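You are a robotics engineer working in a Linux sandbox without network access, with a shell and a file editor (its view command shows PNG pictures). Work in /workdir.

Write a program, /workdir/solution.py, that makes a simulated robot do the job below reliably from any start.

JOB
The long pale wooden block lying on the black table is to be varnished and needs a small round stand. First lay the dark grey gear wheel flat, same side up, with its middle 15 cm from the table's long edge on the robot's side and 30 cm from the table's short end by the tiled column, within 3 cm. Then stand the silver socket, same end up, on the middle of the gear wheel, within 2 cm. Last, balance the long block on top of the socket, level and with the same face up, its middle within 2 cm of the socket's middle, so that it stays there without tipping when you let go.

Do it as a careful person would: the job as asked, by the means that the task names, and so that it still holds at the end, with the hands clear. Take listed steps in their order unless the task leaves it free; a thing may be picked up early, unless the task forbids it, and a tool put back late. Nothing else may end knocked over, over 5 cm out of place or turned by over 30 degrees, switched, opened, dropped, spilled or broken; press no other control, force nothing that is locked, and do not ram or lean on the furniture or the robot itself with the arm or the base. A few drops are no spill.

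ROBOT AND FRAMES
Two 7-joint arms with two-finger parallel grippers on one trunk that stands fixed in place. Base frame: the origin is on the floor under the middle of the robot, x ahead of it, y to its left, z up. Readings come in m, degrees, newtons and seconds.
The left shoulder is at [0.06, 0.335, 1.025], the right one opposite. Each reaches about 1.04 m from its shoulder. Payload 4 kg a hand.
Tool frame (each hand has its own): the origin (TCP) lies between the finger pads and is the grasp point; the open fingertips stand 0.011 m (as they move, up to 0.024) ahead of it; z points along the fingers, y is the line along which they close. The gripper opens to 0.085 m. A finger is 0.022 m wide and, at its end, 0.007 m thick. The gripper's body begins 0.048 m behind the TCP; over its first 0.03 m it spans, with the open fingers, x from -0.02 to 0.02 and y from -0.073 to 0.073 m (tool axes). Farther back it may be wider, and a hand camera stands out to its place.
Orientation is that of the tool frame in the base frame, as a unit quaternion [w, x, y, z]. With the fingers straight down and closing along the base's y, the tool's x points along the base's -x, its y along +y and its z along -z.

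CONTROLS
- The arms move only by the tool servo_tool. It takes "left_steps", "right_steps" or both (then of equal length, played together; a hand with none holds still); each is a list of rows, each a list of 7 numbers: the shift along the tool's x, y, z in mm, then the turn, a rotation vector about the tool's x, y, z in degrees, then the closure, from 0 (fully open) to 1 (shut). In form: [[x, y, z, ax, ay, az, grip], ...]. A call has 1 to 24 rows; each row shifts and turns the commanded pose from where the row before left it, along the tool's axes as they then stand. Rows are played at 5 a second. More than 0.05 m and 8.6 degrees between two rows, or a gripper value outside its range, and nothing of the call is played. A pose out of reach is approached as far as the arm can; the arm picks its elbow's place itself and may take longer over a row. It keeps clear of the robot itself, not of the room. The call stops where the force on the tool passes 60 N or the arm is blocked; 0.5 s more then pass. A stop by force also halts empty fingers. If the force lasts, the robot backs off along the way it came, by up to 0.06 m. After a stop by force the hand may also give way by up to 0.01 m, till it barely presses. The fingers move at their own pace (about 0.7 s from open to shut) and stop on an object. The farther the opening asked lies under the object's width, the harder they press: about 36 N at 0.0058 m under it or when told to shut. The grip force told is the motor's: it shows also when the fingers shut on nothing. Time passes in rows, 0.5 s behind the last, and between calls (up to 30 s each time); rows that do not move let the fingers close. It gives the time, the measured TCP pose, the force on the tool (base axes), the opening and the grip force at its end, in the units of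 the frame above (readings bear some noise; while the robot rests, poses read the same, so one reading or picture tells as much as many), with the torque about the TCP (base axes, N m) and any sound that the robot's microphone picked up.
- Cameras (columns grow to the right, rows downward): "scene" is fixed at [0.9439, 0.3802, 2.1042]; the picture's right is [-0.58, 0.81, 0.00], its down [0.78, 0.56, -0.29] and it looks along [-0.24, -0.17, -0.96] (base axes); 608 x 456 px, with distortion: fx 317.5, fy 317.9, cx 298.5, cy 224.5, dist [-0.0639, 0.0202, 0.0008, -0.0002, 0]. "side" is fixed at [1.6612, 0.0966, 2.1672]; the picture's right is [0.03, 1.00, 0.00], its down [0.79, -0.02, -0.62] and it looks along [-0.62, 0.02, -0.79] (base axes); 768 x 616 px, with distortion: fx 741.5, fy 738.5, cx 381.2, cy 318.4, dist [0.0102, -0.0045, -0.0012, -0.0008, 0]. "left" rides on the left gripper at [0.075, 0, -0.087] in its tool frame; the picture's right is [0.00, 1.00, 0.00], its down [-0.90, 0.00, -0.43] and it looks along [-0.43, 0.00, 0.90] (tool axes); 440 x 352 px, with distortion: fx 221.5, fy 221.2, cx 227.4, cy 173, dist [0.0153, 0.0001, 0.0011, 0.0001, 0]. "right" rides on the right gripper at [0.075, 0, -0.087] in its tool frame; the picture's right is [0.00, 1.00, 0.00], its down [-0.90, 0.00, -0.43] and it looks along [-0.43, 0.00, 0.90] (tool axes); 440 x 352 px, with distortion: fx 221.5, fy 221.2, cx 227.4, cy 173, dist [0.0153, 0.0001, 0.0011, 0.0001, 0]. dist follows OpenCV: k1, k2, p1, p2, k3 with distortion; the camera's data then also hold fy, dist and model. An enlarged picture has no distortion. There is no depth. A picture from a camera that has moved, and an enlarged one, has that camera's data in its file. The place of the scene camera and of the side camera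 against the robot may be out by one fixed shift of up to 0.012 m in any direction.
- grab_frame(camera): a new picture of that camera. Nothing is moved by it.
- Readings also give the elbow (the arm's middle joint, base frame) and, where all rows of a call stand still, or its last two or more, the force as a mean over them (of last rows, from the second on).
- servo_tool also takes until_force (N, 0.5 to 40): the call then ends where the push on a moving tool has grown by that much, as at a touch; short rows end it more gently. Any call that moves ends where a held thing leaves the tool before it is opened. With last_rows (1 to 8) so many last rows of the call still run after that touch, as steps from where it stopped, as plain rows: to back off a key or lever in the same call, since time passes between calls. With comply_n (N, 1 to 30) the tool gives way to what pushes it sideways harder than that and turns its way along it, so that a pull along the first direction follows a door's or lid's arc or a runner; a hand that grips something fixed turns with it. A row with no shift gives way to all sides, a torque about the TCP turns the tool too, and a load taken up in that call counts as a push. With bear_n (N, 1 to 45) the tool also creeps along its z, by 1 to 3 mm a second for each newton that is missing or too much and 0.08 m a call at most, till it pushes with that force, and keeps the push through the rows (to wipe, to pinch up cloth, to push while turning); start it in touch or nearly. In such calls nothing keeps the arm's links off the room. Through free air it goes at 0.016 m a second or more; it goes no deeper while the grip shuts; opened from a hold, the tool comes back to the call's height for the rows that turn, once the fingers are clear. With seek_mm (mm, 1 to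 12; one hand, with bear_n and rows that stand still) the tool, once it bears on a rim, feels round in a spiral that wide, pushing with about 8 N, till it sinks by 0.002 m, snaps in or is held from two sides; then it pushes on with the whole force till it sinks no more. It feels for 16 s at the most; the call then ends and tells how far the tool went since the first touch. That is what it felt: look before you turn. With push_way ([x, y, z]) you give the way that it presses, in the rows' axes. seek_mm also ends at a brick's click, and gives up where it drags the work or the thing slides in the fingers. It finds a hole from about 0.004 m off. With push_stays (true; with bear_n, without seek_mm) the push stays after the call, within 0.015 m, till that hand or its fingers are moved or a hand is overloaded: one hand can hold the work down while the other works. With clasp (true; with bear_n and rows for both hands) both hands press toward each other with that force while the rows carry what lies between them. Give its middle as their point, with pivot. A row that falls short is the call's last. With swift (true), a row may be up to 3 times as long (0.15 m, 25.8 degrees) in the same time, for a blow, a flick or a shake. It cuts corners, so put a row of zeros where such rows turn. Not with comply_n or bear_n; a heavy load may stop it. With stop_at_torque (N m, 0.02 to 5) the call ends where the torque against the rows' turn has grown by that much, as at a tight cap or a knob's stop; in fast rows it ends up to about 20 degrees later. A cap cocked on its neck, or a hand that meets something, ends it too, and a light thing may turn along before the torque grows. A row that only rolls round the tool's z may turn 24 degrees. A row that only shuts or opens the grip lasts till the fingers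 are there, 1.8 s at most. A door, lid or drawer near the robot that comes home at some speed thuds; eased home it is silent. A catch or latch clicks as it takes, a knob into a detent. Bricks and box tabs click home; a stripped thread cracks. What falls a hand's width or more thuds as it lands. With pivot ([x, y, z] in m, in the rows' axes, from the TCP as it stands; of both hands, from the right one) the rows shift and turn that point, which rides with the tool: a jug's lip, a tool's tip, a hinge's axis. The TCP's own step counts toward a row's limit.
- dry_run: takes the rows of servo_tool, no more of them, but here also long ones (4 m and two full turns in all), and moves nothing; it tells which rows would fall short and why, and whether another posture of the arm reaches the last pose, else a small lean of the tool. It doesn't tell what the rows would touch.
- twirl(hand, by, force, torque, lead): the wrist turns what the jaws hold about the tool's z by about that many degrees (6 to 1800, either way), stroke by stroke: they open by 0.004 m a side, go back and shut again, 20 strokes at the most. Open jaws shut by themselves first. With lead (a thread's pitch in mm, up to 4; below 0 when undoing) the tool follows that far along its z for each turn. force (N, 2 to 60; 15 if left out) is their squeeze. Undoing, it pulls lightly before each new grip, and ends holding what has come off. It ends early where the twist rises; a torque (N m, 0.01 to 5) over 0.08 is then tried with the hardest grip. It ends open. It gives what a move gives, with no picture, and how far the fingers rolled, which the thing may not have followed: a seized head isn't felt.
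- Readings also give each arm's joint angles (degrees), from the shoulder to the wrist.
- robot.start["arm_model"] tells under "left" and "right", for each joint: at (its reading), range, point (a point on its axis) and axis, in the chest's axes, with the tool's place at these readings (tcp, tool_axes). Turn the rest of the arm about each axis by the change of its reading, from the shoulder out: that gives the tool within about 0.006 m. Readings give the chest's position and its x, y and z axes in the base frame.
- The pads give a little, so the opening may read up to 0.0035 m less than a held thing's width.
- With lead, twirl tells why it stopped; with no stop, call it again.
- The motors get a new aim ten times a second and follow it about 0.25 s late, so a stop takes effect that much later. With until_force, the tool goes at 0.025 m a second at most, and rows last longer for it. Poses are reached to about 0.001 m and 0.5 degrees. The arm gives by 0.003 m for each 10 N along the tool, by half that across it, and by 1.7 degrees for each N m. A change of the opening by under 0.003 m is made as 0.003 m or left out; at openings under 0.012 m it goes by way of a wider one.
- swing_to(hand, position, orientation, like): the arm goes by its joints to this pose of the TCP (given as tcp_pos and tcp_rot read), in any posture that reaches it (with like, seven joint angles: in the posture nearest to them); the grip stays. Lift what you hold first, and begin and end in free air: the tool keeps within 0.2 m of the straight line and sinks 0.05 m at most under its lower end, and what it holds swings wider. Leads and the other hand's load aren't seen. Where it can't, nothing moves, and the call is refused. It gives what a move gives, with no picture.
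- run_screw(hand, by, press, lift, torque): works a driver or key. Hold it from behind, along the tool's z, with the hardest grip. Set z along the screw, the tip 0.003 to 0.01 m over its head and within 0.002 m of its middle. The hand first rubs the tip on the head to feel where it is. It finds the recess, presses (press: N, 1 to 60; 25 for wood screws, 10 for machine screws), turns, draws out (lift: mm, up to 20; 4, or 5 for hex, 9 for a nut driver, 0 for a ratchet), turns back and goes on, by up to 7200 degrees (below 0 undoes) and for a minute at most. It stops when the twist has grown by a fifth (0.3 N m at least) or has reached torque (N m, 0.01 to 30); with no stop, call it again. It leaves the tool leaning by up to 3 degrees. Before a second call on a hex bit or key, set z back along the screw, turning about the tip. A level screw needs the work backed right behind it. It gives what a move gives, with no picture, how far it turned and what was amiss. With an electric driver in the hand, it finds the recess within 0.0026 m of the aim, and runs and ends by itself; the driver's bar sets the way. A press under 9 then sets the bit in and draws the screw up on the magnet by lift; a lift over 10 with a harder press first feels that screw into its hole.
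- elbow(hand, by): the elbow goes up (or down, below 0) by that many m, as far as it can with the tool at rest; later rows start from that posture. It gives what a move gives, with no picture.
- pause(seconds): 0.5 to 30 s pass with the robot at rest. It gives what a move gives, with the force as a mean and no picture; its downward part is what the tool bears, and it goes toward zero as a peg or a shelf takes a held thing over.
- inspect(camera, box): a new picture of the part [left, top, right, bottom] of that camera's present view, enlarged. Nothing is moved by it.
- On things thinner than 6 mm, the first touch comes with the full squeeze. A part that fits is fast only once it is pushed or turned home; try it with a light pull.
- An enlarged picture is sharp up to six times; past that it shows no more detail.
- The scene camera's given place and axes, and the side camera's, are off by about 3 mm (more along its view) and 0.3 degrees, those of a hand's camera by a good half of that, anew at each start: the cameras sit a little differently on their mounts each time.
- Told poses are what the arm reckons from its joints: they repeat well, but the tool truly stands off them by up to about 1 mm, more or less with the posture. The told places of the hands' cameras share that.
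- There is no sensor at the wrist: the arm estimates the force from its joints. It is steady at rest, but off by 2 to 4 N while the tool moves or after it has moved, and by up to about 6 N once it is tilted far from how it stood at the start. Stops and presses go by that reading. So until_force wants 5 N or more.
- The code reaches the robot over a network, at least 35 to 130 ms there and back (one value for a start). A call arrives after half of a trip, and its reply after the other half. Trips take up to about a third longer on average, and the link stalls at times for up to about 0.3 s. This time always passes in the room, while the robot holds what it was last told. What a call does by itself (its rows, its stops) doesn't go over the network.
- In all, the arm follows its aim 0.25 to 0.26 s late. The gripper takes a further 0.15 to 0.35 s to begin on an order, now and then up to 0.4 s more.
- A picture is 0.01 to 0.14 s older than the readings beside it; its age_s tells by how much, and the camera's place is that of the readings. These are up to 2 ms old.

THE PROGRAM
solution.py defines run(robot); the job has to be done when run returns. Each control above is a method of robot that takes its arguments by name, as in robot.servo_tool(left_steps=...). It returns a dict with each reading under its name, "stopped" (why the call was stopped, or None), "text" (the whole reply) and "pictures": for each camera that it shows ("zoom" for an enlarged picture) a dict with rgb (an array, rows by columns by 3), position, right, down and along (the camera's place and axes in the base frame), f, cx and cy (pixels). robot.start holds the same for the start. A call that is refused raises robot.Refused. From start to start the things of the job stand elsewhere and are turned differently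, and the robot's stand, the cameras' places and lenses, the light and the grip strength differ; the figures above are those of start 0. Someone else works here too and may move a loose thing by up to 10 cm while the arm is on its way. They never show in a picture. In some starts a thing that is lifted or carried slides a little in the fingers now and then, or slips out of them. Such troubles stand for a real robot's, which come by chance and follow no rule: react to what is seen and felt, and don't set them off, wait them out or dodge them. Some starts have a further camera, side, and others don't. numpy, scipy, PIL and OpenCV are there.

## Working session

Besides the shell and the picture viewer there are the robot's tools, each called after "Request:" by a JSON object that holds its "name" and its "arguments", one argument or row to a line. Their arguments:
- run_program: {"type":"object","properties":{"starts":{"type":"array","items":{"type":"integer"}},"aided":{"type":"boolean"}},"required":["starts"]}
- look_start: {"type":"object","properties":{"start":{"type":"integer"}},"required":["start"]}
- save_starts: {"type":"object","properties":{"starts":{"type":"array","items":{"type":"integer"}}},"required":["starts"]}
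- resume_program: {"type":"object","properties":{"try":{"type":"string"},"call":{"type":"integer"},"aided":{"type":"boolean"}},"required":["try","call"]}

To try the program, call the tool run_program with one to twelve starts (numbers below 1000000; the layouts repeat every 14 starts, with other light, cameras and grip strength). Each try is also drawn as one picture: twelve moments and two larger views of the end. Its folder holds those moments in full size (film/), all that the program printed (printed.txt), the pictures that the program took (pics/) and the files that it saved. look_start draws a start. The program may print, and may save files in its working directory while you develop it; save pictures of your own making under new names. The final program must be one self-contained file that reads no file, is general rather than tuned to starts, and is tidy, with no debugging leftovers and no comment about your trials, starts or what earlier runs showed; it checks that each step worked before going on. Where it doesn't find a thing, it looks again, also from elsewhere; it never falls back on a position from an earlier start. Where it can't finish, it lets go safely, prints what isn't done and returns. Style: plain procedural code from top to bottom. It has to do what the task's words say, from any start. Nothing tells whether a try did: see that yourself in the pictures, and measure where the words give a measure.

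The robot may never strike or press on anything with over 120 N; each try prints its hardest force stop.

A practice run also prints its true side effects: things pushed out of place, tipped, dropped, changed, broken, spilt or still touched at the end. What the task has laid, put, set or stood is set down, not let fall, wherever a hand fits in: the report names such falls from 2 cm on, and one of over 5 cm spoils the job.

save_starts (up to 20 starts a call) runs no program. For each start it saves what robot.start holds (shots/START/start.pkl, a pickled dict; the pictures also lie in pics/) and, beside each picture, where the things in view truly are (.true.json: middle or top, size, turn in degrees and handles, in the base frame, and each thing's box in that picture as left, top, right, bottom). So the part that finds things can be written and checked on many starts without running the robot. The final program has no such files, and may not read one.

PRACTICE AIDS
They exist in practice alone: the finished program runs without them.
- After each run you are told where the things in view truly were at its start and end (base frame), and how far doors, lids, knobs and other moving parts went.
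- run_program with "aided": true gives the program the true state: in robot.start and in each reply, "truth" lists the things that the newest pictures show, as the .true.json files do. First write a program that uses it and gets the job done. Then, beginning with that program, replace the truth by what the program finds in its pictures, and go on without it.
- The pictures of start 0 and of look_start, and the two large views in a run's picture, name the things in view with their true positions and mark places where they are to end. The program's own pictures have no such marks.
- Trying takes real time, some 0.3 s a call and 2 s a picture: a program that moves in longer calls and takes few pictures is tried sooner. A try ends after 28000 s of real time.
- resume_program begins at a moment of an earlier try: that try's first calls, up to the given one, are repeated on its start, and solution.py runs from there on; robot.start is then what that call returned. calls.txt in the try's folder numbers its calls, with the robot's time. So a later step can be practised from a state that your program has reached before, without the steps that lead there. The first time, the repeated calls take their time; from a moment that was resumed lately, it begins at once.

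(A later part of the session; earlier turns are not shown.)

```bash
cd /workdir && cat dev/build.sh && wc -l dev/part1.py dev/part2.py && cat dev/part1.py
```

```text
#!/bin/bash
cd /workdir
cat dev/part1.py dev/part2.py > dev/core.py
if [ "$1" = clean ]; then cp dev/core.py solution.py; else cat dev/core.py dev/logsuffix.py $@ > solution.py; fi
python3 -c "import ast;ast.parse(open('solution.py').read())"
  448 dev/part1.py
  871 dev/part2.py
 1319 total
"""Lays the gear wheel at its place, stands the socket on it and balances the long block on top.

A thing is a dict with its name, its middle (pos) and its axes (rot) in the base frame.
A tool pose is [x, y, z, heading, tilt]: the fingers always close along a level line, and with a
positive tilt they point ahead along the heading, with the hand's camera on top.
"""
import cv2
import numpy as np
from scipy.ndimage import map_coordinates
from scipy.spatial.transform import Rotation

X, Y, Z = np.eye(3)
TABLE_Z, TABLE_DEPTH, TABLE_LENGTH = 0.80, 0.525, 1.19
SIZE = {"gear": np.array([0.079, 0.079, 0.026]), "socket": np.array([0.039, 0.039, 0.038]),
        "block": np.array([0.250, 0.060, 0.050]), "sander": np.array([0.112, 0.068, 0.035])}
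ON_ITS_SIDE = np.array([[0.0, 0, 1], [0, 1, 0], [-1, 0, 0]])

STEPS = {"gear": "the gear wheel laid at its place", "socket": "the socket stood on the gear wheel",
         "block": "the long block balanced on the socket"}
GEAR_SPOT = (0.15, 0.30)
SUPPORT = {"socket": "gear", "block": "socket"}
FOOT_IN_STACK = {"gear": 0.0, "socket": 0.026, "block": 0.064}
TOLERANCE = {"gear": 0.018, "socket": 0.010, "block": 0.010}


# ---------------------------------------------------------------- geometry

def turn(degrees, axis=Z):
    return Rotation.from_rotvec(np.radians(degrees) * axis).as_matrix()


def heading_of(way):
    return np.degrees(np.arctan2(way[1], way[0]))


def apart(a, b):
    """The level distance between two points."""
    return np.hypot(a[0] - b[0], a[1] - b[1])


def is_upright(thing):
    return thing["rot"][2, 2] > np.cos(np.radians(8))


def is_standing(thing):
    return thing["rot"][2, 2] > 0.7


def inside_table(table, points):
    """How far points lie inside the table's edges."""
    x, y, _ = np.moveaxis((points - table["corner"]) @ table["rot"], -1, 0)
    return np.minimum(np.minimum(x, TABLE_DEPTH - x), np.minimum(y, TABLE_LENGTH - y))


def on_table(table, x, y):
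    """The point x from the long edge on the robot's side and y from the end by the column."""
    return table["corner"] + table["rot"] @ [x, y, 0]


# ---------------------------------------------------------------- pictures

def project(pic, points):
    """Pixel positions of base-frame points; points behind the camera land far outside."""
    rays = points - pic["position"]
    depth = rays @ pic["along"]
    x = np.clip(rays @ pic["right"] / np.maximum(depth, 0.01), -2, 2)
    y = np.clip(rays @ pic["down"] / np.maximum(depth, 0.01), -2, 2)
    if pic.get("dist") is not None:
        k1, k2, p1, p2, k3 = pic["dist"]
        r2 = np.minimum(x * x + y * y, 2)
        gain = 1 + r2 * (k1 + r2 * (k2 + r2 * k3))
        x, y = (x * gain + 2 * p1 * x * y + p2 * (r2 + 2 * x * x),
                y * gain + p1 * (r2 + 2 * y * y) + 2 * p2 * x * y)
    pixels = np.stack([pic["f"] * x + pic["cx"], pic.get("fy", pic["f"]) * y + pic["cy"]], -1)
    return np.where((depth > 0.01)[..., None], pixels, -1e4)


def in_picture(pic, pixels):
    height, width = pic["rgb"].shape[:2]
    return ((pixels > 2) & (pixels < [width - 3, height - 3])).all(-1)


def pixel_size(pic, point):
    return max((point - pic["position"]) @ pic["along"], 0.03) / pic["f"]


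def shades(pic, blur):
    """The picture on a logarithmic scale, so that dark and bright edges weigh alike."""
    return np.log(cv2.GaussianBlur(pic["rgb"].astype(np.float32), (0, 0), blur) + 12)


def plane_view(pic, origin, rot, xs, ys):
    """The picture laid onto a grid along the first two axes of rot, and the cells that it covers."""
    grid = origin + xs[:, None, None] * rot[:, 0] + ys[None, :, None] * rot[:, 1]
    pixels = project(pic, grid).astype(np.float32)
    seen = in_picture(pic, pixels)
    blur = max(0.5, 0.5 * (xs[1] - xs[0]) / pixel_size(pic, grid[seen].mean(0) if seen.any() else origin))
    return cv2.remap(shades(pic, blur), pixels[..., 0], pixels[..., 1], cv2.INTER_LINEAR), seen


def edge_field(view, seen):
    """Edge directions as doubled angles, clear edges counting about 1 and grain about 0."""
    grey = cv2.GaussianBlur(view.mean(-1), (0, 0), 0.6)
    slope = cv2.Sobel(grey, cv2.CV_32F, 1, 0) + 1j * cv2.Sobel(grey, cv2.CV_32F, 0, 1)
    seen = cv2.erode(seen.astype(np.uint8), np.ones((5, 5), np.uint8)) > 0
    grain = np.median(np.abs(slope[seen])) if seen.any() else 1.0
    return (slope ** 2 / (np.abs(slope) ** 2 + (2 * grain + 0.01) ** 2) * seen).astype(np.complex64)


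def peak(positions, scores):
    """The middle of the highest hump."""
    near = np.abs(positions - positions[np.argmax(scores)]) < 3.5 * (positions[1] - positions[0])
    weights = (np.maximum(scores - 0.6 * scores.max(), 0) + 1e-12) * near
    return float(positions @ weights / weights.sum())


# ---------------------------------------------------------------- finding the table

def step_across(view, seen, axis):
    """How much darker and how much less blue the view gets along an axis, over four cells."""
    change = np.roll(view, 2, axis) - np.roll(view, -2, axis)
    valid = np.roll(seen, 2, axis) & np.roll(seen, -2, axis)
    np.moveaxis(valid, axis, 0)[[0, 1, -2, -1]] = False
    return change.mean(-1) * valid, (change[..., 2] - change[..., 1]) * valid, valid


def rough_table(pic):
    """Where a dark rectangle of the table's size lies best on the edges in a wide picture."""
    cell = 0.006
    xs, ys = np.arange(-0.35, 0.90, cell), np.arange(-1.0, 1.4, cell)
    deep, long = round(TABLE_DEPTH / cell), round(TABLE_LENGTH / cell)
    origin = np.array([0.5, 0.0, TABLE_Z])
    best_score, best = -np.inf, None
    for yaw in range(-25, 26):
        view, seen = plane_view(pic, origin, turn(yaw), xs, ys)
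        inward = step_across(view, seen, 0)[0]
        darker, bluer, _ = step_across(view, seen, 1)
        sides = np.cumsum(np.clip(inward, -0.4, 0.4)[:-deep] + np.clip(-inward, -0.1, 0.3)[deep:], 1)
        ends = np.cumsum(np.clip(darker + 3 * bluer, -0.4, 0.4)[:, :-long] + np.clip(-darker, -0.1, 0.3)[:, long:], 0)
        clutter = np.cumsum(np.cumsum(np.minimum(np.hypot(inward, darker), 0.5), 0), 1)
        clutter = clutter[deep - 4:-4] - clutter[4:4 - deep]
        score = (sides[:, long:] - sides[:, :-long] + 1.5 * (ends[deep:] - ends[:-deep])
                 - 0.02 * (clutter[:, deep:deep - long] - clutter[:, 4:4 - long]))
        i, j = np.unravel_index(np.argmax(score), score.shape)
        if score[i, j] > best_score:
            best_score, best = score[i, j], dict(corner=origin + turn(yaw) @ [xs[i], ys[j], 0], rot=turn(yaw))
    return best


def fit_table(pic, table, cell, length, yaws):
    """Measures the long edge on the robot's side and the end by the column near a known place."""
    across = np.arange(-0.045, 0.045, cell)
    trials = []
    for yaw in yaws:
        view, seen = plane_view(pic, table["corner"], turn(yaw) @ table["rot"], across, np.arange(0, length, cell))
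        rows = np.clip(step_across(view, seen, 0)[0], -0.6, 0.6).mean(1)
        trials.append((rows.max(), yaw, peak(across, rows)))
    contrast, yaw, x = max(trials)
    rot = turn(yaw) @ table["rot"]
    view, seen = plane_view(pic, table["corner"], rot, x + np.arange(0.004, 0.45 * length, cell), across)
    darker, bluer, valid = step_across(view, seen, 1)
    columns = np.clip(darker + 3 * bluer, -0.5, 0.5).sum(0) / np.maximum(valid.sum(0), 0.3 * len(valid))
    if min(contrast, columns.max()) < 0.08:
        return None
    return dict(corner=table["corner"] + rot @ [x, peak(across, columns), 0], rot=rot)


# ---------------------------------------------------------------- finding the things

def circle(radius, z, count):
    """Rows of a point on a circle and the direction of the circle there."""
    a = np.linspace(0, 2 * np.pi, count, endpoint=False)
    return np.c_[radius * np.cos(a), radius * np.sin(a), np.full(count, z), -np.sin(a), np.cos(a), 0 * a]


def line(start, end, count):
    way = (end - start) / np.linalg.norm(end - start)
    return np.c_[start + np.outer((np.arange(count) + 0.5) / count, end - start), np.tile(way, (count, 1))]


def gear_edges():
    a = np.arange(49) * np.pi / 24
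    radius = np.where(np.arange(49) % 2, 0.035, 0.0395)
    teeth = np.c_[radius * np.cos(a), radius * np.sin(a), np.full(49, 0.0052)]
    return (np.vstack([line(p, q, 2) for p, q in zip(teeth, teeth[1:])]),
            np.vstack([circle(0.0108, 0.013, 16), circle(0.0194, 0.0127, 16)]))


def socket_edges(eye, standing):
    mouth = circle(0.0146, 0.019, 40)
    if standing:
        return circle(0.019, 0.0188, 40), mouth
    outline = []
    for sign in (1, -1):
        rim = circle(0.0190, sign * 0.0183, 36)
        outline.append(rim if sign * eye[2] > 0.019 else rim[rim[:, :2] @ eye[:2] > 0])
        a = np.arctan2(eye[1], eye[0]) + sign * np.arccos(0.0194 / max(np.hypot(*eye[:2]), 0.02))
        x, y = 0.0194 * np.cos(a), 0.0194 * np.sin(a)
        outline.append(line(np.array([x, y, -0.017]), np.array([x, y, 0.017]), 16))
    return np.vstack(outline), mouth if eye[2] > 0.3 * np.linalg.norm(eye) else mouth[:0]


def block_edges(eye):
    """The outline of the chamfered block, running round it always the same way."""
    signs = np.array([[x, y, z] for x in (1, -1) for y in (1, -1) for z in (1, -1)])
    corners = np.vstack([signs * (SIZE["block"] / 2 - 0.003 * (1 - axis)) for axis in (X, Y, Z)])
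    rays = corners - eye
    flat = rays[:, :2] / np.maximum(-rays[:, 2:], 0.002)
    hull = corners[cv2.convexHull(flat.astype(np.float32), returnPoints=False)[:, 0]]
    sides = [line(p, q, int(np.linalg.norm(q - p) / 0.003))
             for p, q in zip(hull, np.roll(hull, -1, 0)) if np.linalg.norm(q - p) > 0.01]
    edges = np.vstack(sides)
    return edges[np.abs(edges[:, 3]) > 0.7], edges[np.abs(edges[:, 3]) <= 0.7]


def finger_edges():
    """The outlines of the bright flanks of the open fingers, in the tool's axes."""
    sides = []
    for y in (-0.0468, 0.0468):
        corners = np.array([[0.011, y + half, z] for half, z in
                            ((0.0028, -0.026), (0.0028, 0.0086), (-0.0028, 0.0086), (-0.0028, -0.026))])
        sides += [line(p, q, 12)[2:-2] for p, q in zip(corners, np.roll(corners, -1, 0))]
    return np.vstack(sides[::2]), np.vstack(sides[1::2])


def edges_of(thing, eye):
    """Points on the edges that show from the eye, their directions, and which of them are details.

    The details are the gear's hub, the socket's mouth and the ends of the block and of the fingers.
    """
    eye = (eye - thing["pos"]) @ thing["rot"]
    if thing["name"] == "gear":
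        outline, details = gear_edges()
    elif thing["name"] == "socket":
        outline, details = socket_edges(eye, is_standing(thing))
    elif thing["name"] == "block":
        outline, details = block_edges(eye)
    else:
        outline, details = finger_edges()
    edges = np.vstack([outline, details])
    return (thing["pos"] + edges[:, :3] @ thing["rot"].T, edges[:, 3:] @ thing["rot"].T,
            np.arange(len(edges)) >= len(outline))


def fit(pic, thing, shifts, turns, reach):
    """Moves a thing along the given shifts and about the given axes till its edges lie on the picture's.

    The result tells what share of its outline and of its details the picture bears out.
    """
    thing = dict(thing)
    size = pixel_size(pic, thing["pos"])
    blur = max(0.8, 0.0003 / size)
    logs = shades(pic, blur)
    wooden, bright = thing["name"] == "block", thing["name"] in ("block", "fingers")
    grey = logs.mean(-1) + (2 * (logs[..., 0] - logs[..., 2]) if wooden else 0)
    for span in np.maximum(reach / size * np.array([1, 1, 0.7, 0.5, 0.3, 0.2, 0.1]), 2 * blur):
        points, ways, detail = edges_of(thing, pic["position"])
        shown = in_picture(pic, project(pic, points))
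        if shown.sum() < 20:
            return dict(thing, outline=0.0, details=0.0, score=0.0)
        points, ways, detail = points[shown], ways[shown], detail[shown]
        pixels = project(pic, points)
        along = project(pic, points + 1e-4 * ways) - pixels
        along /= np.maximum(np.linalg.norm(along, axis=1, keepdims=True), 1e-9)
        normal = along[:, ::-1] * [1, -1]
        offsets = np.arange(-span, span + 0.01, 0.25 * blur)
        probe = pixels[:, None] + offsets[:, None] * normal[:, None]
        across, lengthwise = [map_coordinates(grey, (probe - blur / 2 * way[:, None]).T[::-1], order=1, mode="nearest").T
                              - map_coordinates(grey, (probe + blur / 2 * way[:, None]).T[::-1], order=1, mode="nearest").T
                              for way in (normal, along)]
        strength = np.maximum((-across if bright else np.abs(across)) - np.abs(lengthwise), 0)
        best = np.argmax(strength * np.exp(-0.7 * (offsets / span) ** 2), 1)
        miss, height = offsets[best], strength[np.arange(len(best)), best]
        weight = height ** 2 / (height ** 2 + (0.06 if bright else 0.015) ** 2)
        motions = list(shifts) + [np.cross(way, points - thing["pos"]) / 0.03 for way in turns]
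        jacobian = np.stack([((project(pic, points + 1e-5 * m) - pixels) * normal).sum(1) / 1e-5 for m in motions], 1)
        step = np.zeros(len(motions))
        for _ in range(4):
            trust = weight / (1 + ((miss - jacobian @ step) / (0.35 * span)) ** 2)
            step = np.linalg.solve(jacobian.T @ (trust[:, None] * jacobian) + 0.02 / size ** 2 * np.eye(len(step)),
                                   jacobian.T @ (trust * miss))
        thing["pos"] = thing["pos"] + step[:len(shifts)] @ np.reshape(shifts, (-1, 3))
        spin = step[len(shifts):] @ np.reshape(turns, (-1, 3)) / 0.03
        thing["rot"] = Rotation.from_rotvec(spin).as_matrix() @ thing["rot"]
    borne = weight * (np.abs(miss - jacobian @ step) < max(0.6 * span, (0.002 if wooden else 0.0007) / size))
    return dict(thing, outline=borne[~detail].sum() / max((~detail).sum(), 20),
                details=borne[detail].sum() / max(detail.sum(), 10), score=borne.mean())


def slide(pic, guesses, reach):
    """Slides guesses of a round thing over the level about their place; returns the four best places."""
    cell, middle, eye = 0.001, guesses[0]["pos"], pic["position"]
    count, rim = int(reach / cell), 45
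    axis = np.arange(-count - rim, count + rim + 1) * cell
    side = 2 * count + 1
    fields, totals = {}, np.zeros((len(guesses), side, side), np.float32)
    for guess, total in zip(guesses, totals):
        points, ways, _ = edges_of(guess, eye)
        top = round(points[:, 2].max(), 3)
        levels = np.round(top + 0.007 * np.round((points[:, 2] - top) / 0.007), 3)
        rays = points - eye
        cells = np.round((eye + rays * ((levels - eye[2]) / rays[:, 2])[:, None] - middle)[:, :2] / cell)
        flat = ways - rays * (ways[:, 2] / rays[:, 2])[:, None]
        wanted = -np.exp(2j * np.arctan2(flat[:, 0], flat[:, 1])) / len(points)
        for level, (i, j), way in zip(levels, np.clip(cells, -rim, rim).astype(int) + rim, wanted.astype(np.complex64)):
            if level not in fields:
                field = edge_field(*plane_view(pic, np.r_[middle[:2], level], np.eye(3), axis, axis))
                fields[level] = field.real.copy(), field.imag.copy()
            total += way.real * fields[level][0][i:i + side, j:j + side]
            total += way.imag * fields[level][1][i:i + side, j:j + side]
    best, found = totals.max(0), []
    for _ in range(4):
        i, j = np.unravel_index(np.argmax(best), best.shape)
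        found.append(dict(guesses[np.argmax(totals[:, i, j])], match=best[i, j],
                          pos=middle + [(i - count) * cell, (j - count) * cell, 0]))
        cv2.circle(best, (int(j), int(i)), 12, -1, -1)
    return found


def wood_colour(pic, table, middle, rot, axis, other):
    """A square grid, with how wooden and how much brighter than the table each cell is, leaving out another thing."""
    view, seen = plane_view(pic, middle, rot, axis, axis)
    grid = middle + axis[:, None, None] * rot[:, 0] + axis[None, :, None] * rot[:, 1]
    inside = inside_table(table, grid)
    if (seen & (inside > 0)).sum() < 100:
        return grid, np.zeros(seen.shape), np.zeros(seen.shape)
    view = view - np.median(view[seen & (inside > 0)], 0)
    wood = np.clip((view[..., 0] - view[..., 2] - 0.05) / 0.12, 0, 1) * seen * (inside > -0.12)
    if other is not None:
        wood *= (np.abs((grid - other["pos"]) @ other["rot"])[..., :2] > SIZE[other["name"]][:2] / 2 + 0.01).any(-1)
    return grid, wood, view[..., 0]


def warm_patch(pic, table, name, middle, reach, other=None):
    """The place where a box of a thing's size covers the most wood colour."""
    cell = 0.005
    grid, wood, brighter = wood_colour(pic, table, middle, np.eye(3), np.arange(-reach - 0.15, reach + 0.15, cell), other)
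    warm, inside = wood * (brighter > 0.1), inside_table(table, grid)
    stencil = np.stack(np.meshgrid(*[np.arange(-30, 31) * cell] * 2, indexing="ij"), -1)
    best = dict(match=-np.inf)
    for yaw in range(0, 180, 4):
        beyond = (np.abs(stencil @ turn(yaw)[:2, :2]) - SIZE[name][:2] / 2).max(-1)
        box, band = beyond < 0, (beyond > 0) & (beyond < 0.02)
        score = cv2.filter2D(warm.astype(np.float32), -1, box / box.sum() - 0.3 * band / band.sum(),
                             borderType=cv2.BORDER_CONSTANT) * (inside > -0.03)
        i, j = np.unravel_index(np.argmax(score), score.shape)
        if score[i, j] > best["match"]:
            best = dict(name=name, pos=grid[i, j], rot=turn(yaw), match=score[i, j])
    return best


def looks_like_socket(pic, thing, gear):
    """Where the gear may be, a black bore tells its hub from the socket; a lying socket glints without colour."""
    axis = np.arange(-0.032, 0.0321, 0.002)
    view = plane_view(pic, thing["pos"] + (0.019 if is_standing(thing) else 0.0) * Z, np.eye(3), axis, axis)[0]
    radius = np.hypot(axis[:, None], axis)
    view = view - np.median(view[radius > 0.028], 0)
    in_doubt = thing["outline"] + thing["details"] < 1.8 and (gear is None or apart(gear["pos"], thing["pos"]) < 0.05)
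    if in_doubt and np.median(view[radius < 0.007]) < -0.5:
        return False
    body = view[radius < 0.017]
    warmth = np.median(body[:, 0] - body[:, 2])
    return is_standing(thing) or (warmth < 0.12 and np.ptp(np.percentile(body.mean(1), [5, 95])) > 0.45)


def convinces(pic, state, thing):
    if thing["name"] != "socket":
        return thing["outline"] > 0.6 or (thing["name"] == "gear" and thing["match"] > 0.6)
    if is_standing(thing):
        clear = thing["details"] > 0.3 and thing["outline"] + thing["details"] + 2 * thing["match"] > 2.2
    else:
        clear = thing["outline"] + thing["match"] > (1.0 if thing["pos"][2] < TABLE_Z + 0.03 else 1.15)
    return clear and looks_like_socket(pic, thing, state["things"].get("gear"))


def settle(pic, guess):
    """Fits a round thing that is nearly in place."""
    return fit(pic, guess, [X, Y], [] if guess["name"] == "socket" and is_standing(guess) else [Z], 0.002)


def confirm(pic, state, thing, reach):
    """The thing measured anew if the picture shows it within reach of its place, else None."""
    if thing["name"] == "block":
        seen = fit(pic, thing, [X, Y], [Z], reach)
    else:
        seen = settle(pic, slide(pic, [thing], reach)[0])
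    return seen if convinces(pic, state, seen) and apart(seen["pos"], thing["pos"]) < reach else None


def find_gear(pic, state, middle, reach):
    place = np.r_[middle[:2], TABLE_Z + SIZE["gear"][2] / 2]
    for guess in slide(pic, [dict(name="gear", pos=place, rot=turn(a)) for a in (0, 3.75, 7.5, 11.25)], reach):
        if guess["match"] > 0.25 and inside_table(state["table"], guess["pos"]) > -0.01:
            gear = settle(pic, guess)
            if convinces(pic, state, gear):
                return gear
    return None


def turn_mouth(pic, socket, earlier):
    """Decides which end of a lying socket is the open one."""
    both = [socket, dict(socket, rot=turn(180) @ socket["rot"])]
    eye = (pic["position"] - socket["pos"]) / np.linalg.norm(pic["position"] - socket["pos"])
    facing, away = sorted(both, key=lambda thing: -thing["rot"][:, 2] @ eye)
    if facing["rot"][:, 2] @ eye > 0.4:
        return facing if settle(pic, facing)["details"] > 0.5 else away
    return facing if earlier is None else max(both, key=lambda thing: thing["rot"][:, 2] @ earlier["rot"][:, 2])


def find_socket(pic, state, middle, reach):
    """Looks for the socket on the table and on the gear, first standing and then lying."""
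    gear = state["things"].get("gear")
    levels = [(np.r_[middle[:2], TABLE_Z + 0.019], reach, False)]
    if gear is not None and apart(gear["pos"], middle) < 1.5 * reach:
        levels.append((gear["pos"] + 0.032 * Z, 0.03, True))
    for rots in ([np.eye(3)], [turn(a) @ ON_ITS_SIDE for a in range(0, 180, 12)]):
        found = []
        for place, span, on_gear in levels:
            for guess in slide(pic, [dict(name="socket", pos=place, rot=rot) for rot in rots], span):
                over_gear = gear is not None and apart(guess["pos"], gear["pos"]) < 0.042
                if guess["match"] > 0.35 and over_gear == on_gear and inside_table(state["table"], guess["pos"]) > -0.01:
                    found.append(settle(pic, guess))
        found = [socket for socket in found if convinces(pic, state, socket)]
        if found:
            socket = max(found, key=lambda thing: thing["score"] + thing["match"])
            return socket if is_standing(socket) else turn_mouth(pic, socket, state["things"].get("socket"))
    return None


def find_block(pic, state, middle, reach):
    """Looks for the block; from near by it also tells whether it lies on the table, on the stack or aslant."""
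    near = pic["position"][2] < TABLE_Z + 0.6
    guesses = [warm_patch(pic, state["table"], "block", np.r_[middle[:2], TABLE_Z + 0.025 + foot], reach)
               for foot in ((0.0, FOOT_IN_STACK["block"], 0.03) if near else (0.0,))]
    if max(guess["match"] for guess in guesses) < 0.6:
        return None
    block = fit(pic, guesses[0], [X, Y], [Z], 0.015)
    if near:
        block = max((fit(pic, guess, [X, Y, Z], [Z, guess["rot"][:, 1]], 0.02) for guess in guesses),
                    key=lambda thing: thing["outline"] + thing["details"])
        for guess in guesses[:2]:
            if is_upright(block) and abs(block["pos"][2] - 0.005 - guess["pos"][2]) < 0.015:
                level = dict(block, pos=np.r_[block["pos"][:2], guess["pos"][2]], rot=turn(heading_of(block["rot"][:, 0])))
                block = fit(pic, level, [X, Y], [Z], 0.012)
    return block if convinces(pic, state, block) and block["details"] > 0.3 else None


FINDERS = {"gear": find_gear, "socket": find_socket, "block": find_block}
```

```bash
cd /workdir && sed -n 1,420p dev/part2.py
```

```text
# ---------------------------------------------------------------- the arms and what is in their way

SHOULDER = {"left": np.array([0.06, 0.335, 1.025]), "right": np.array([0.06, -0.335, 1.025])}
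UPPER_ARM, FOREARM, WRIST_TO_TOOL, REACH = 0.4208, 0.3143, 0.3095, 0.722
CAMERA_PLACE, CAMERA_LOOK = np.array([0.075, 0.0, -0.087]), np.array([-0.43, 0.0, 0.90])
FULLY_OPEN = 0.085
OPENING = {"gear": 0.085, "socket": 0.068, "block": 0.085}
TIPS_OVER_FOOT = {"gear": 0.004, "socket": 0.005, "block": 0.016}
MASS = {"gear": 0.6, "socket": 0.2, "block": 0.45}
LOAD_LIMIT = 3.42
LEAST_BEND = 8
EASY_POSTURE = np.array([-15, 5, -15, 98, 0, 76, 0])
CARRY_GAP = 0.02
TRAVEL_Z = TABLE_Z + 0.18


def axes(pose):
    (ch, ct), (sh, st) = np.cos(np.radians(pose[3:])), np.sin(np.radians(pose[3:]))
    return np.array([[ct * ch, sh, st * ch], [ct * sh, -ch, st * sh], [st, 0, -ct]])


def shifted(pose, shift):
    return np.r_[pose[:3] + shift, pose[3:]]


def backed_off(pose, distance):
    """The pose drawn back along the fingers, or more steeply upward if they are tilted far."""
    return shifted(pose, -distance * axes(np.r_[pose[:4], min(pose[4], 25)])[:, 2])


def fingertip(width):
    """How far the fingertips stand ahead of the tool point at an opening."""
    return 0.057 * np.sqrt(1 - ((width / 2 - 0.005) / 0.057) ** 2) - 0.032


def wrist_of(pose):
    return pose[:3] - WRIST_TO_TOOL * axes(pose)[:, 2]


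def stretch(hand, pose):
    return np.linalg.norm(wrist_of(pose) - SHOULDER[hand])


def least_bend(hand, pose):
    """How far the wrist stays bent wherever the elbow is; once it is straight, it may flip over."""
    length = stretch(hand, pose)
    fingers = (wrist_of(pose) - SHOULDER[hand]) @ axes(pose)[:, 2] / length
    forearm = (FOREARM ** 2 + length ** 2 - UPPER_ARM ** 2) / (2 * FOREARM * length)
    return np.degrees(np.arccos(np.clip(fingers, -1, 1)) - np.arccos(np.clip(forearm, -1, 1)))


def within_reach(hand, pose):
    """The pose, drawn toward the shoulder if it lies too far out."""
    while stretch(hand, pose) > REACH - 0.01:
        inward = (SHOULDER[hand] - wrist_of(pose)) * [1, 1, 0]
        pose = shifted(pose, 0.005 * inward / np.linalg.norm(inward))
    return pose


def roll_of(hand, pose):
    return pose[3] - heading_of(wrist_of(pose) - SHOULDER[hand])


def elbows_of(hand, pose):
    """The elbow at its highest, and swung to either side as the arm may choose, farther outward behind a tilted hand."""
    length = stretch(hand, pose)
    out = (wrist_of(pose) - SHOULDER[hand]) / length
    up = (Z - out[2] * out) / np.sqrt(1 - out[2] ** 2)
    side = np.array([out[1], -out[0], 0]) / np.sqrt(1 - out[2] ** 2)
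    along = min((UPPER_ARM ** 2 - FOREARM ** 2 + length ** 2) / (2 * length), UPPER_ARM)
    outward = 1 if hand == "right" else -1
    farther = max(0.5 * outward * roll_of(hand, pose) * np.sin(np.radians(pose[4])), 0)
    swing = outward * np.radians([[0], [-40], [40 + farther]])
    return SHOULDER[hand] + along * out + np.sqrt(UPPER_ARM ** 2 - along ** 2) * (np.cos(swing) * up + np.sin(swing) * side)


def shoulder_load(hand, pose, name):
    """The moment of the arm and a held thing about the shoulder, in kg m."""
    levers = [apart(point, SHOULDER[hand]) for point in (elbows_of(hand, pose)[0], wrist_of(pose), pose)]
    return np.dot([1.85, 2.1, 1.02 + MASS[name]], levers)


def arm_balls(hand, pose, width):
    """Middles and radii of balls that stand for the fingers, the hand, its camera and the arm."""
    tip, half = fingertip(width), width / 2
    balls = [(0, 0, -0.07, 0.022), (0, 0, -0.11, 0.042), (0, 0, -0.16, 0.045), (0, 0, -0.21, 0.045),
             (0, 0, -0.26, 0.048), (0.075, 0, -0.1, 0.035)]
    for side in (-1, 1):
        balls += [(0, side * (half + 0.012), -0.055, 0.021), (0, side * 0.05, -0.075, 0.023), (0.06, side * 0.025, -0.165, 0.03)]
        for x in (-0.007, 0.007):
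            balls += [(x, side * (half + 0.004), tip - 0.004, 0.0045), (x, side * (half + 0.006), tip - 0.02, 0.006),
                      (x, side * (half + 0.012), tip - 0.04, 0.011)]
    balls, elbows = np.array(balls), elbows_of(hand, pose)
    links = [elbows + share * (end - elbows) for end in (SHOULDER[hand], wrist_of(pose)) for share in (0, 0.25, 0.5, 0.75)]
    links = np.vstack(links + [wrist_of(pose)])
    return np.vstack([pose[:3] + balls[:, :3] @ axes(pose).T, links]), np.r_[balls[:, 3], np.full(len(links), 0.06)]


def half_height(thing):
    if thing["name"] == "block":
        return np.abs(thing["rot"][2]) @ SIZE["block"] / 2
    return SIZE[thing["name"]][2] / 2


def underside(thing):
    """Points that span what a thing stands on."""
    size = SIZE[thing["name"]]
    if thing["name"] == "block":
        grid = np.array([[x, y, -0.5] for x in np.linspace(-0.5, 0.5, 13) for y in (-0.5, 0, 0.5)])
        return thing["pos"] + (grid * size) @ thing["rot"].T
    return thing["pos"] + np.vstack([circle(size[0] / 2, -size[2] / 2, 12)[:, :3], -size[2] / 2 * Z])


def obstacle(pos, top, margin, rounding=0.0, half=(0, 0), heading=0.0):
    """An upright prism over a rounded rectangle."""
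    return dict(pos=pos, top=top, margin=margin, rounding=rounding, half=np.array(half), rot=turn(heading)[:2, :2])


def obstacle_of(thing):
    size, top = SIZE[thing["name"]], thing["pos"][2] + half_height(thing)
    if thing["name"] in ("block", "sander"):
        return obstacle(thing["pos"], top, 0.003, half=size[:2] / 2, heading=heading_of(thing["rot"][:, 0]))
    return obstacle(thing["pos"], top, 0.002, rounding=size[0] / 2 if is_standing(thing) else 0.024)


def level_gap(points, prism):
    beyond = np.abs((points[..., :2] - prism["pos"][:2]) @ prism["rot"]) - prism["half"]
    return np.linalg.norm(np.maximum(beyond, 0), axis=-1) - prism["rounding"]


def rest_pose(state, hand):
    """Where a hand waits: short of the table, clear of the column and out of the other's way."""
    y = 0.40 if hand == "left" else max(-0.335, min(state["table"]["corner"][1] + 0.08, -0.1))
    return np.array([0.06 + np.sqrt(0.34 ** 2 - (y - SHOULDER[hand][1]) ** 2), y, TABLE_Z + 0.26, 0, 0])


def obstacles(state, hand, without=()):
    """The things on the table, the column beyond its end and the other hand at rest."""
    table = state["table"]
    other = rest_pose(state, "left" if hand == "right" else "right")
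    return [obstacle_of(thing) for name, thing in state["things"].items() if name not in without] + [
        obstacle(on_table(table, 0.26, -0.34), 3.0, 0.02, half=(0.26, 0.25), heading=heading_of(table["rot"][:, 0])),
        obstacle(other[:3] + 0.02 * X, 3.0, 0.0, rounding=0.09)]


def strain(hand, pose, width, prisms):
    """How awkward and cramped a pose is; infinite if it is out of reach or touches something."""
    length, roll = stretch(hand, pose), roll_of(hand, pose)
    if not 0.33 < length < REACH or abs(roll) > 140 or least_bend(hand, pose) < LEAST_BEND:
        return np.inf
    bend = np.degrees(np.arccos((wrist_of(pose) - elbows_of(hand, pose)[0]) @ axes(pose)[:, 2] / FOREARM * 0.999))
    points, radii = arm_balls(hand, pose, width)
    if bend > 108 or (points[:, 2] - radii)[radii > 0.02].min() < TABLE_Z + 0.006:
        return np.inf
    cost = (max(length - 0.66, 0) / 0.03) ** 2 + (roll / 90) ** 2 + (roll * np.sin(np.radians(pose[4])) / 30) ** 2
    cost += (max(30 - least_bend(hand, pose), 0) / 10) ** 2
    for prism in prisms:
        gaps = np.hypot(np.maximum(level_gap(points, prism), 0), np.maximum(points[:, 2] - prism["top"], 0)) - radii
        if gaps.min() < prism["margin"]:
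            return np.inf
        cost += 4 * max(1 - (gaps.min() - prism["margin"]) / 0.035, 0) ** 2
    return cost


# ---------------------------------------------------------------- planning

def goal_of(state, name):
    """Where the middle of a thing's foot is to be."""
    below = state["things"][SUPPORT[name]]["pos"] if name in SUPPORT else on_table(state["table"], *GEAR_SPOT)
    return np.r_[below[:2], TABLE_Z + FOOT_IN_STACK[name]]


def is_done(state, name):
    """Whether a thing and all under it have been measured from near by and found in place."""
    thing = state["things"].get(name)
    if thing is None or not thing.get("measured") or (name in SUPPORT and not is_done(state, SUPPORT[name])):
        return False
    foot, goal = thing["pos"] - half_height(thing) * Z, goal_of(state, name)
    return is_upright(thing) and apart(foot, goal) < TOLERANCE[name] and abs(foot[2] - goal[2]) < 0.012


def held_thing(plan, pose):
    return dict(name=plan["name"], pos=pose[:3] + axes(pose) @ plan["offset"], rot=axes(pose) @ plan["rot"])


def placing_pose(plan, spot, heading, tilt):
    """The pose in which the held thing's foot comes down on a spot."""
    thing = held_thing(plan, np.array([0, 0, 0, heading, tilt]))
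    return np.r_[spot + half_height(thing) * Z - thing["pos"], heading, tilt]


def grasps_of(thing):
    """Ways to take a thing, each with its pose, its opening, how the thing then sits in the hand and a cost."""
    name, width = thing["name"], SIZE[thing["name"]][1]
    if name == "block":
        axis = heading_of(thing["rot"][:, 0])
        ways = [(axis + k, skew) for k in (-180, 0, 180) for skew in (-14, -7, 0, 7, 14)]
    elif is_standing(thing):
        ways = [(heading, 0) for heading in range(-120, 121, 10)]
    else:
        axis = heading_of(thing["rot"][:, 2])
        ways = [(axis + k, skew) for k in range(-270, 271, 90) for skew in (-24, -12, 0, 12, 24)]
    fits = [(OPENING[name], 0.0, 0.0)] + ([] if name == "gear" else [(width + 0.012, 0.013, 6.0)])
    for tilt in range(-20, 41 if name == "block" else 71, 5):
        cos, sin = np.cos(np.radians(tilt)), np.sin(np.radians(tilt))
        rise = fingertip(width) * cos + 0.011 * abs(sin) + TIPS_OVER_FOOT[name] - SIZE[name][2] / 2
        for heading, skew in ways:
            for opening, higher, cost in fits:
                ahead = turn(heading + skew) @ X * (fingertip(width) - 0.015) * sin
                pose = np.r_[thing["pos"] - ahead + (rise + higher) * Z, heading + skew, tilt]
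                yield dict(name=name, grasp=pose, opening=opening, offset=(thing["pos"] - pose[:3]) @ axes(pose),
                           rot=axes(pose).T @ turn(skew) @ thing["rot"],
                           cost=cost + (skew / 6) ** 2 + (tilt / (25 if tilt > 0 else 12)) ** 2)


def placing_tilts(plan):
    """Tilts at which the held thing may be set down, the best first, with what each costs."""
    tilt, up = plan["grasp"][4], plan["rot"][:, 2]
    upright = round(np.degrees(np.arctan2(up[0], -up[2])))
    lean = (upright - tilt + 180) % 360 - 180
    if abs(up[1]) < 0.5 and abs(lean) < 45:
        return [(tilt + lean, 0.0)]
    if abs(up[1]) < 0.5:
        return [(tilt + 90 * way, 0.0) for way in (1, -1) if abs(lean) > 135 or way * lean > 0] + [(tilt, 40.0)]
    return [(tilt, 40.0)]


def remoteness(spot, start):
    """How far a spot lies from the middle of both arms' reach, and a little how far from the start."""
    return apart(spot, [0.6, 0.0]) + 0.3 * apart(spot, start)


def best_place(state, plan, spots, tilt, prisms):
    """The easiest pose for setting the held thing down on one of the spots, and its cost."""
    best_cost, best = np.inf, None
    for spot in sorted(spots, key=lambda spot: remoteness(spot, plan["grasp"])):
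        around = [prism for prism in prisms if prism["top"] > spot[2] + 0.004]
        for heading in range(-120, 121, 10):
            pose = placing_pose(plan, spot, heading, tilt)
            cost = 15 * remoteness(spot, plan["grasp"]) + ((heading - plan["grasp"][3]) / 90) ** 2
            if cost < best_cost:
                cost += strain(plan["hand"], pose, plan["opening"], around)
            if cost < best_cost:
                cost += 0.3 * strain(plan["hand"], backed_off(pose, 0.05), plan["opening"], around)
                foot = underside(held_thing(plan, pose))
                free = all(level_gap(foot, prism).min() > 0.008 for prism in around)
                bent = all(least_bend(plan["hand"], on_way) > LEAST_BEND for on_way in np.linspace(plan["grasp"], pose, 6))
                if free and bent and cost < best_cost and inside_table(state["table"], foot).min() > 0.01:
                    best_cost, best = cost, pose
    return best_cost, best


def spare_spots(state, name):
    """Free spots on the table, away from the stack."""
    stack = on_table(state["table"], *GEAR_SPOT)
    prisms = [obstacle_of(thing) for other, thing in state["things"].items() if other != name]
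    room = SIZE[name][1] / 2 + 0.05
    spots = [on_table(state["table"], x, y) for x in np.arange(0.08, 0.45, 0.05) for y in np.arange(0.1, 0.8, 0.06)]
    return [spot for spot in spots if apart(spot, stack) > room + 0.06 and all(level_gap(spot, p) > room for p in prisms)]


def keep_free(state):
    return obstacle(on_table(state["table"], *GEAR_SPOT), TABLE_Z + 0.005, 0.0, rounding=0.08)


def plan_move(state, name, to_goal, without=()):
    """The easiest way to take a thing and bring it to its goal or else to a spare spot, or None."""
    thing = state["things"][name]
    spots = [goal_of(state, name)] if to_goal else spare_spots(state, name)
    foot = thing["pos"][2] - half_height(thing)
    prisms = {hand: obstacles(state, hand, (name,) + without) for hand in SHOULDER}
    options = {}
    for hand in SHOULDER:
        around = [prism for prism in prisms[hand] if prism["top"] > foot + 0.004]
        for way in grasps_of(thing):
            cost = way["cost"] + strain(hand, way["grasp"], way["opening"], around)
            if cost == np.inf:
                continue
            cost += 0.3 * strain(hand, backed_off(way["grasp"], 0.05), way["opening"], around)
            cost += (max(shoulder_load(hand, way["grasp"], name) - 3.25, 0) / 0.15) ** 2
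            cost += 3 * sum(other == hand and is_near(grasp, way["grasp"]) for other, grasp in state["failed"])
            if state["working"] is not None:
                cost += 1.5 if hand != state["working"] else min(np.hypot(*(way["grasp"] - state["pose"][hand])[3:]) / 40, 1.0)
            for tilt, extra in placing_tilts(way):
                key = (hand, way["grasp"][4], tilt, way["opening"])
                if -20 <= tilt <= 70 and cost + extra < options.get(key, dict(cost=np.inf))["cost"]:
                    options[key] = dict(way, hand=hand, tilt=tilt, cost=cost + extra, to_goal=to_goal)
    best = dict(cost=np.inf)
    for plan in sorted(options.values(), key=lambda option: option["cost"]):
        if plan["cost"] < best["cost"]:
            around = prisms[plan["hand"]] + ([] if to_goal else [keep_free(state)])
            cost, place = best_place(state, plan, spots, plan["tilt"], around)
            if plan["cost"] + cost < best["cost"]:
                best = dict(plan, place=place, cost=plan["cost"] + cost)
    return best if best["cost"] < np.inf else None


def lies_on(state, upper, lower):
    things = state["things"]
    return (upper != lower and upper in things and things[upper]["pos"][2] > things[lower]["pos"][2] + 0.02
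            and level_gap(underside(things[lower]), obstacle_of(things[upper])).min() <= 0)


def choose_plan(state, name):
    """The next move toward a step: the step itself, or else setting something aside first."""
    for upper in reversed(list(STEPS)):
        if lies_on(state, upper, name):
            return plan_move(state, upper, False)
    if is_standing(state["things"][name]):
        plan = plan_move(state, name, True)
        if plan is not None:
            return plan
        for other in STEPS:
            if other != name and other in state["things"] and not is_done(state, other):
                if plan_move(state, name, True, (other,)) is not None:
                    return plan_move(state, other, False)
    return plan_move(state, name, False)


def between(start, end, step, climb=np.inf):
    """Poses after start up to end, at most a step, a climb in height and six degrees apart."""
    count = max(np.linalg.norm(end[:3] - start[:3]) / step, abs(end[2] - start[2]) / climb,
                np.hypot(*(end[3:] - start[3:])) / 6, 1)
    return list(np.linspace(start, end, int(np.ceil(count)) + 1)[1:])


def rise_needed(plan, pose, prisms):
    """How far a pose must rise for the hand and the held thing to pass over all that is near."""
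    foot = underside(held_thing(plan, pose))
    points, radii = arm_balls(plan["hand"], pose, SIZE[plan["name"]][1])
    rise = -np.inf
    for prism in prisms:
        lows = np.r_[foot[level_gap(foot, prism) < 0.015, 2] - CARRY_GAP,
                     (points[:, 2] - radii)[level_gap(points, prism) - radii < 0.012] - 0.012]
        rise = max(rise, prism["top"] - lows.min(initial=np.inf))
    return rise


def route(state, plan, start, end, load_limit):
    """A way for a held thing that stays low over the table and, where it can, goes round other things.

    Where the shoulder could not lift the thing, it is drawn along the table.
    """
    hand, name = plan["hand"], plan["name"]
    prisms = obstacles(state, hand, (name,))
    best_cost, best = np.inf, None
    for dx, dy in [(dx, dy) for dx in np.linspace(-0.18, 0.18, 7) for dy in np.linspace(-0.18, 0.18, 7)]:
        via = shifted((start + end) / 2, [dx, dy, 0])
        via[2:] = start[2:] + (end[2:] - start[2:]) * apart(start, via) / (apart(start, via) + apart(via, end) + 1e-9)
        poses = np.array([start] + between(start, via, 0.02) + between(via, end, 0.02))
        things = [held_thing(plan, pose) for pose in poses]
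        low = poses[:, 2] + [TABLE_Z + CARRY_GAP - thing["pos"][2] + half_height(thing) for thing in things]
        heights = np.maximum(low, poses[:, 2] + [rise_needed(plan, pose, prisms) for pose in poses])
        heavy = np.array([shoulder_load(hand, pose, name) > load_limit for pose in poses])
        awkward = np.array([stretch(hand, pose) > REACH + 0.004 or least_bend(hand, pose) < LEAST_BEND for pose in poses])
        at_edge = inside_table(state["table"], np.array([thing["pos"] for thing in things])) < 0.05
        strides = np.linalg.norm(np.gradient(poses[:, :2], axis=0), axis=1) + 0.001
        cost = strides @ (1 + (40 + 1000 * heavy) * (heights - low) + 3 * (heights > low) + 6 * at_edge + 5 * heavy + 100 * awkward)
        if cost < best_cost:
            drawn = heavy & (heights <= low)
            heights = np.maximum(np.minimum(heights, low + 0.12), min(start[2], end[2]))
            heights[[0, -1]] = np.maximum(heights[[0, -1]], [start[2], end[2]])
            steps = np.abs(np.arange(len(poses))[:, None] - np.arange(len(poses)))
            poses[:, 2] = np.where(drawn, low - CARRY_GAP + 0.003, (heights - 0.02 * np.maximum(steps - 1, 0)).max(1))
            best_cost, best = cost, poses
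    return best


def viewpoint(plan, pose):
    """Where the hand's camera has the whole of a thing in view before it is taken or after it is let go."""
    if plan["name"] == "block":
        return within_reach(plan["hand"], shifted(backed_off(pose, 0.18), 0.02 * axes(pose)[:, 0]))
    return within_reach(plan["hand"], backed_off(pose, 0.10))


def lookout(state, point):
    """A hand and a pose for looking down on a point of the table, or None."""
    best_cost, best = np.inf, None
    for hand in SHOULDER:
        prisms = obstacles(state, hand)
        for heading in range(-60, 61, 20):
            for tilt in range(0, 51, 10):
                rot = axes(np.array([0, 0, 0, heading, tilt]))
                pose = np.r_[point - rot @ (CAMERA_PLACE + 0.34 * CAMERA_LOOK), heading, tilt]
                cost = strain(hand, pose, FULLY_OPEN, prisms) + (heading / 40) ** 2 + ((tilt - 15) / 25) ** 2
                if cost < best_cost:
                    best_cost, best = cost, (hand, pose)
    return best


# ---------------------------------------------------------------- moving

def tool_frame(state, hand):
    w, x, y, z = state["reading"][hand + "_tcp_rot"]
    return np.array(state["reading"][hand + "_tcp_pos"]), Rotation.from_quat([x, y, z, w]).as_matrix()


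def grip_width(state, hand):
    return state["reading"][hand + "_grip_width"]


def note_pose(state, hand, about_heading):
    place, rot = tool_frame(state, hand)
    heading = about_heading + (heading_of(rot[:, 1]) + 90 - about_heading + 180) % 360 - 180
    state["pose"][hand] = np.r_[place, heading, np.degrees(np.arctan2(rot[2, 0], -rot[2, 2]))]


def follow(robot, state, hand, poses, step=0.03, climb=np.inf, **guard):
    """Takes the tool through the poses; returns why it stopped short, or None."""
    path = [state["pose"][hand]]
    for pose in poses:
        path += between(path[-1], pose, step, climb)
    for first in range(1, len(path), 24):
        part, rows = path[first:first + 24], []
        place, rot = tool_frame(state, hand)
        for pose in part:
            shift, spin = pose[:3] - place, Rotation.from_matrix(rot.T @ axes(pose)).as_rotvec(degrees=True)
            shift *= 0.049 / max(np.linalg.norm(shift), 0.049)
```

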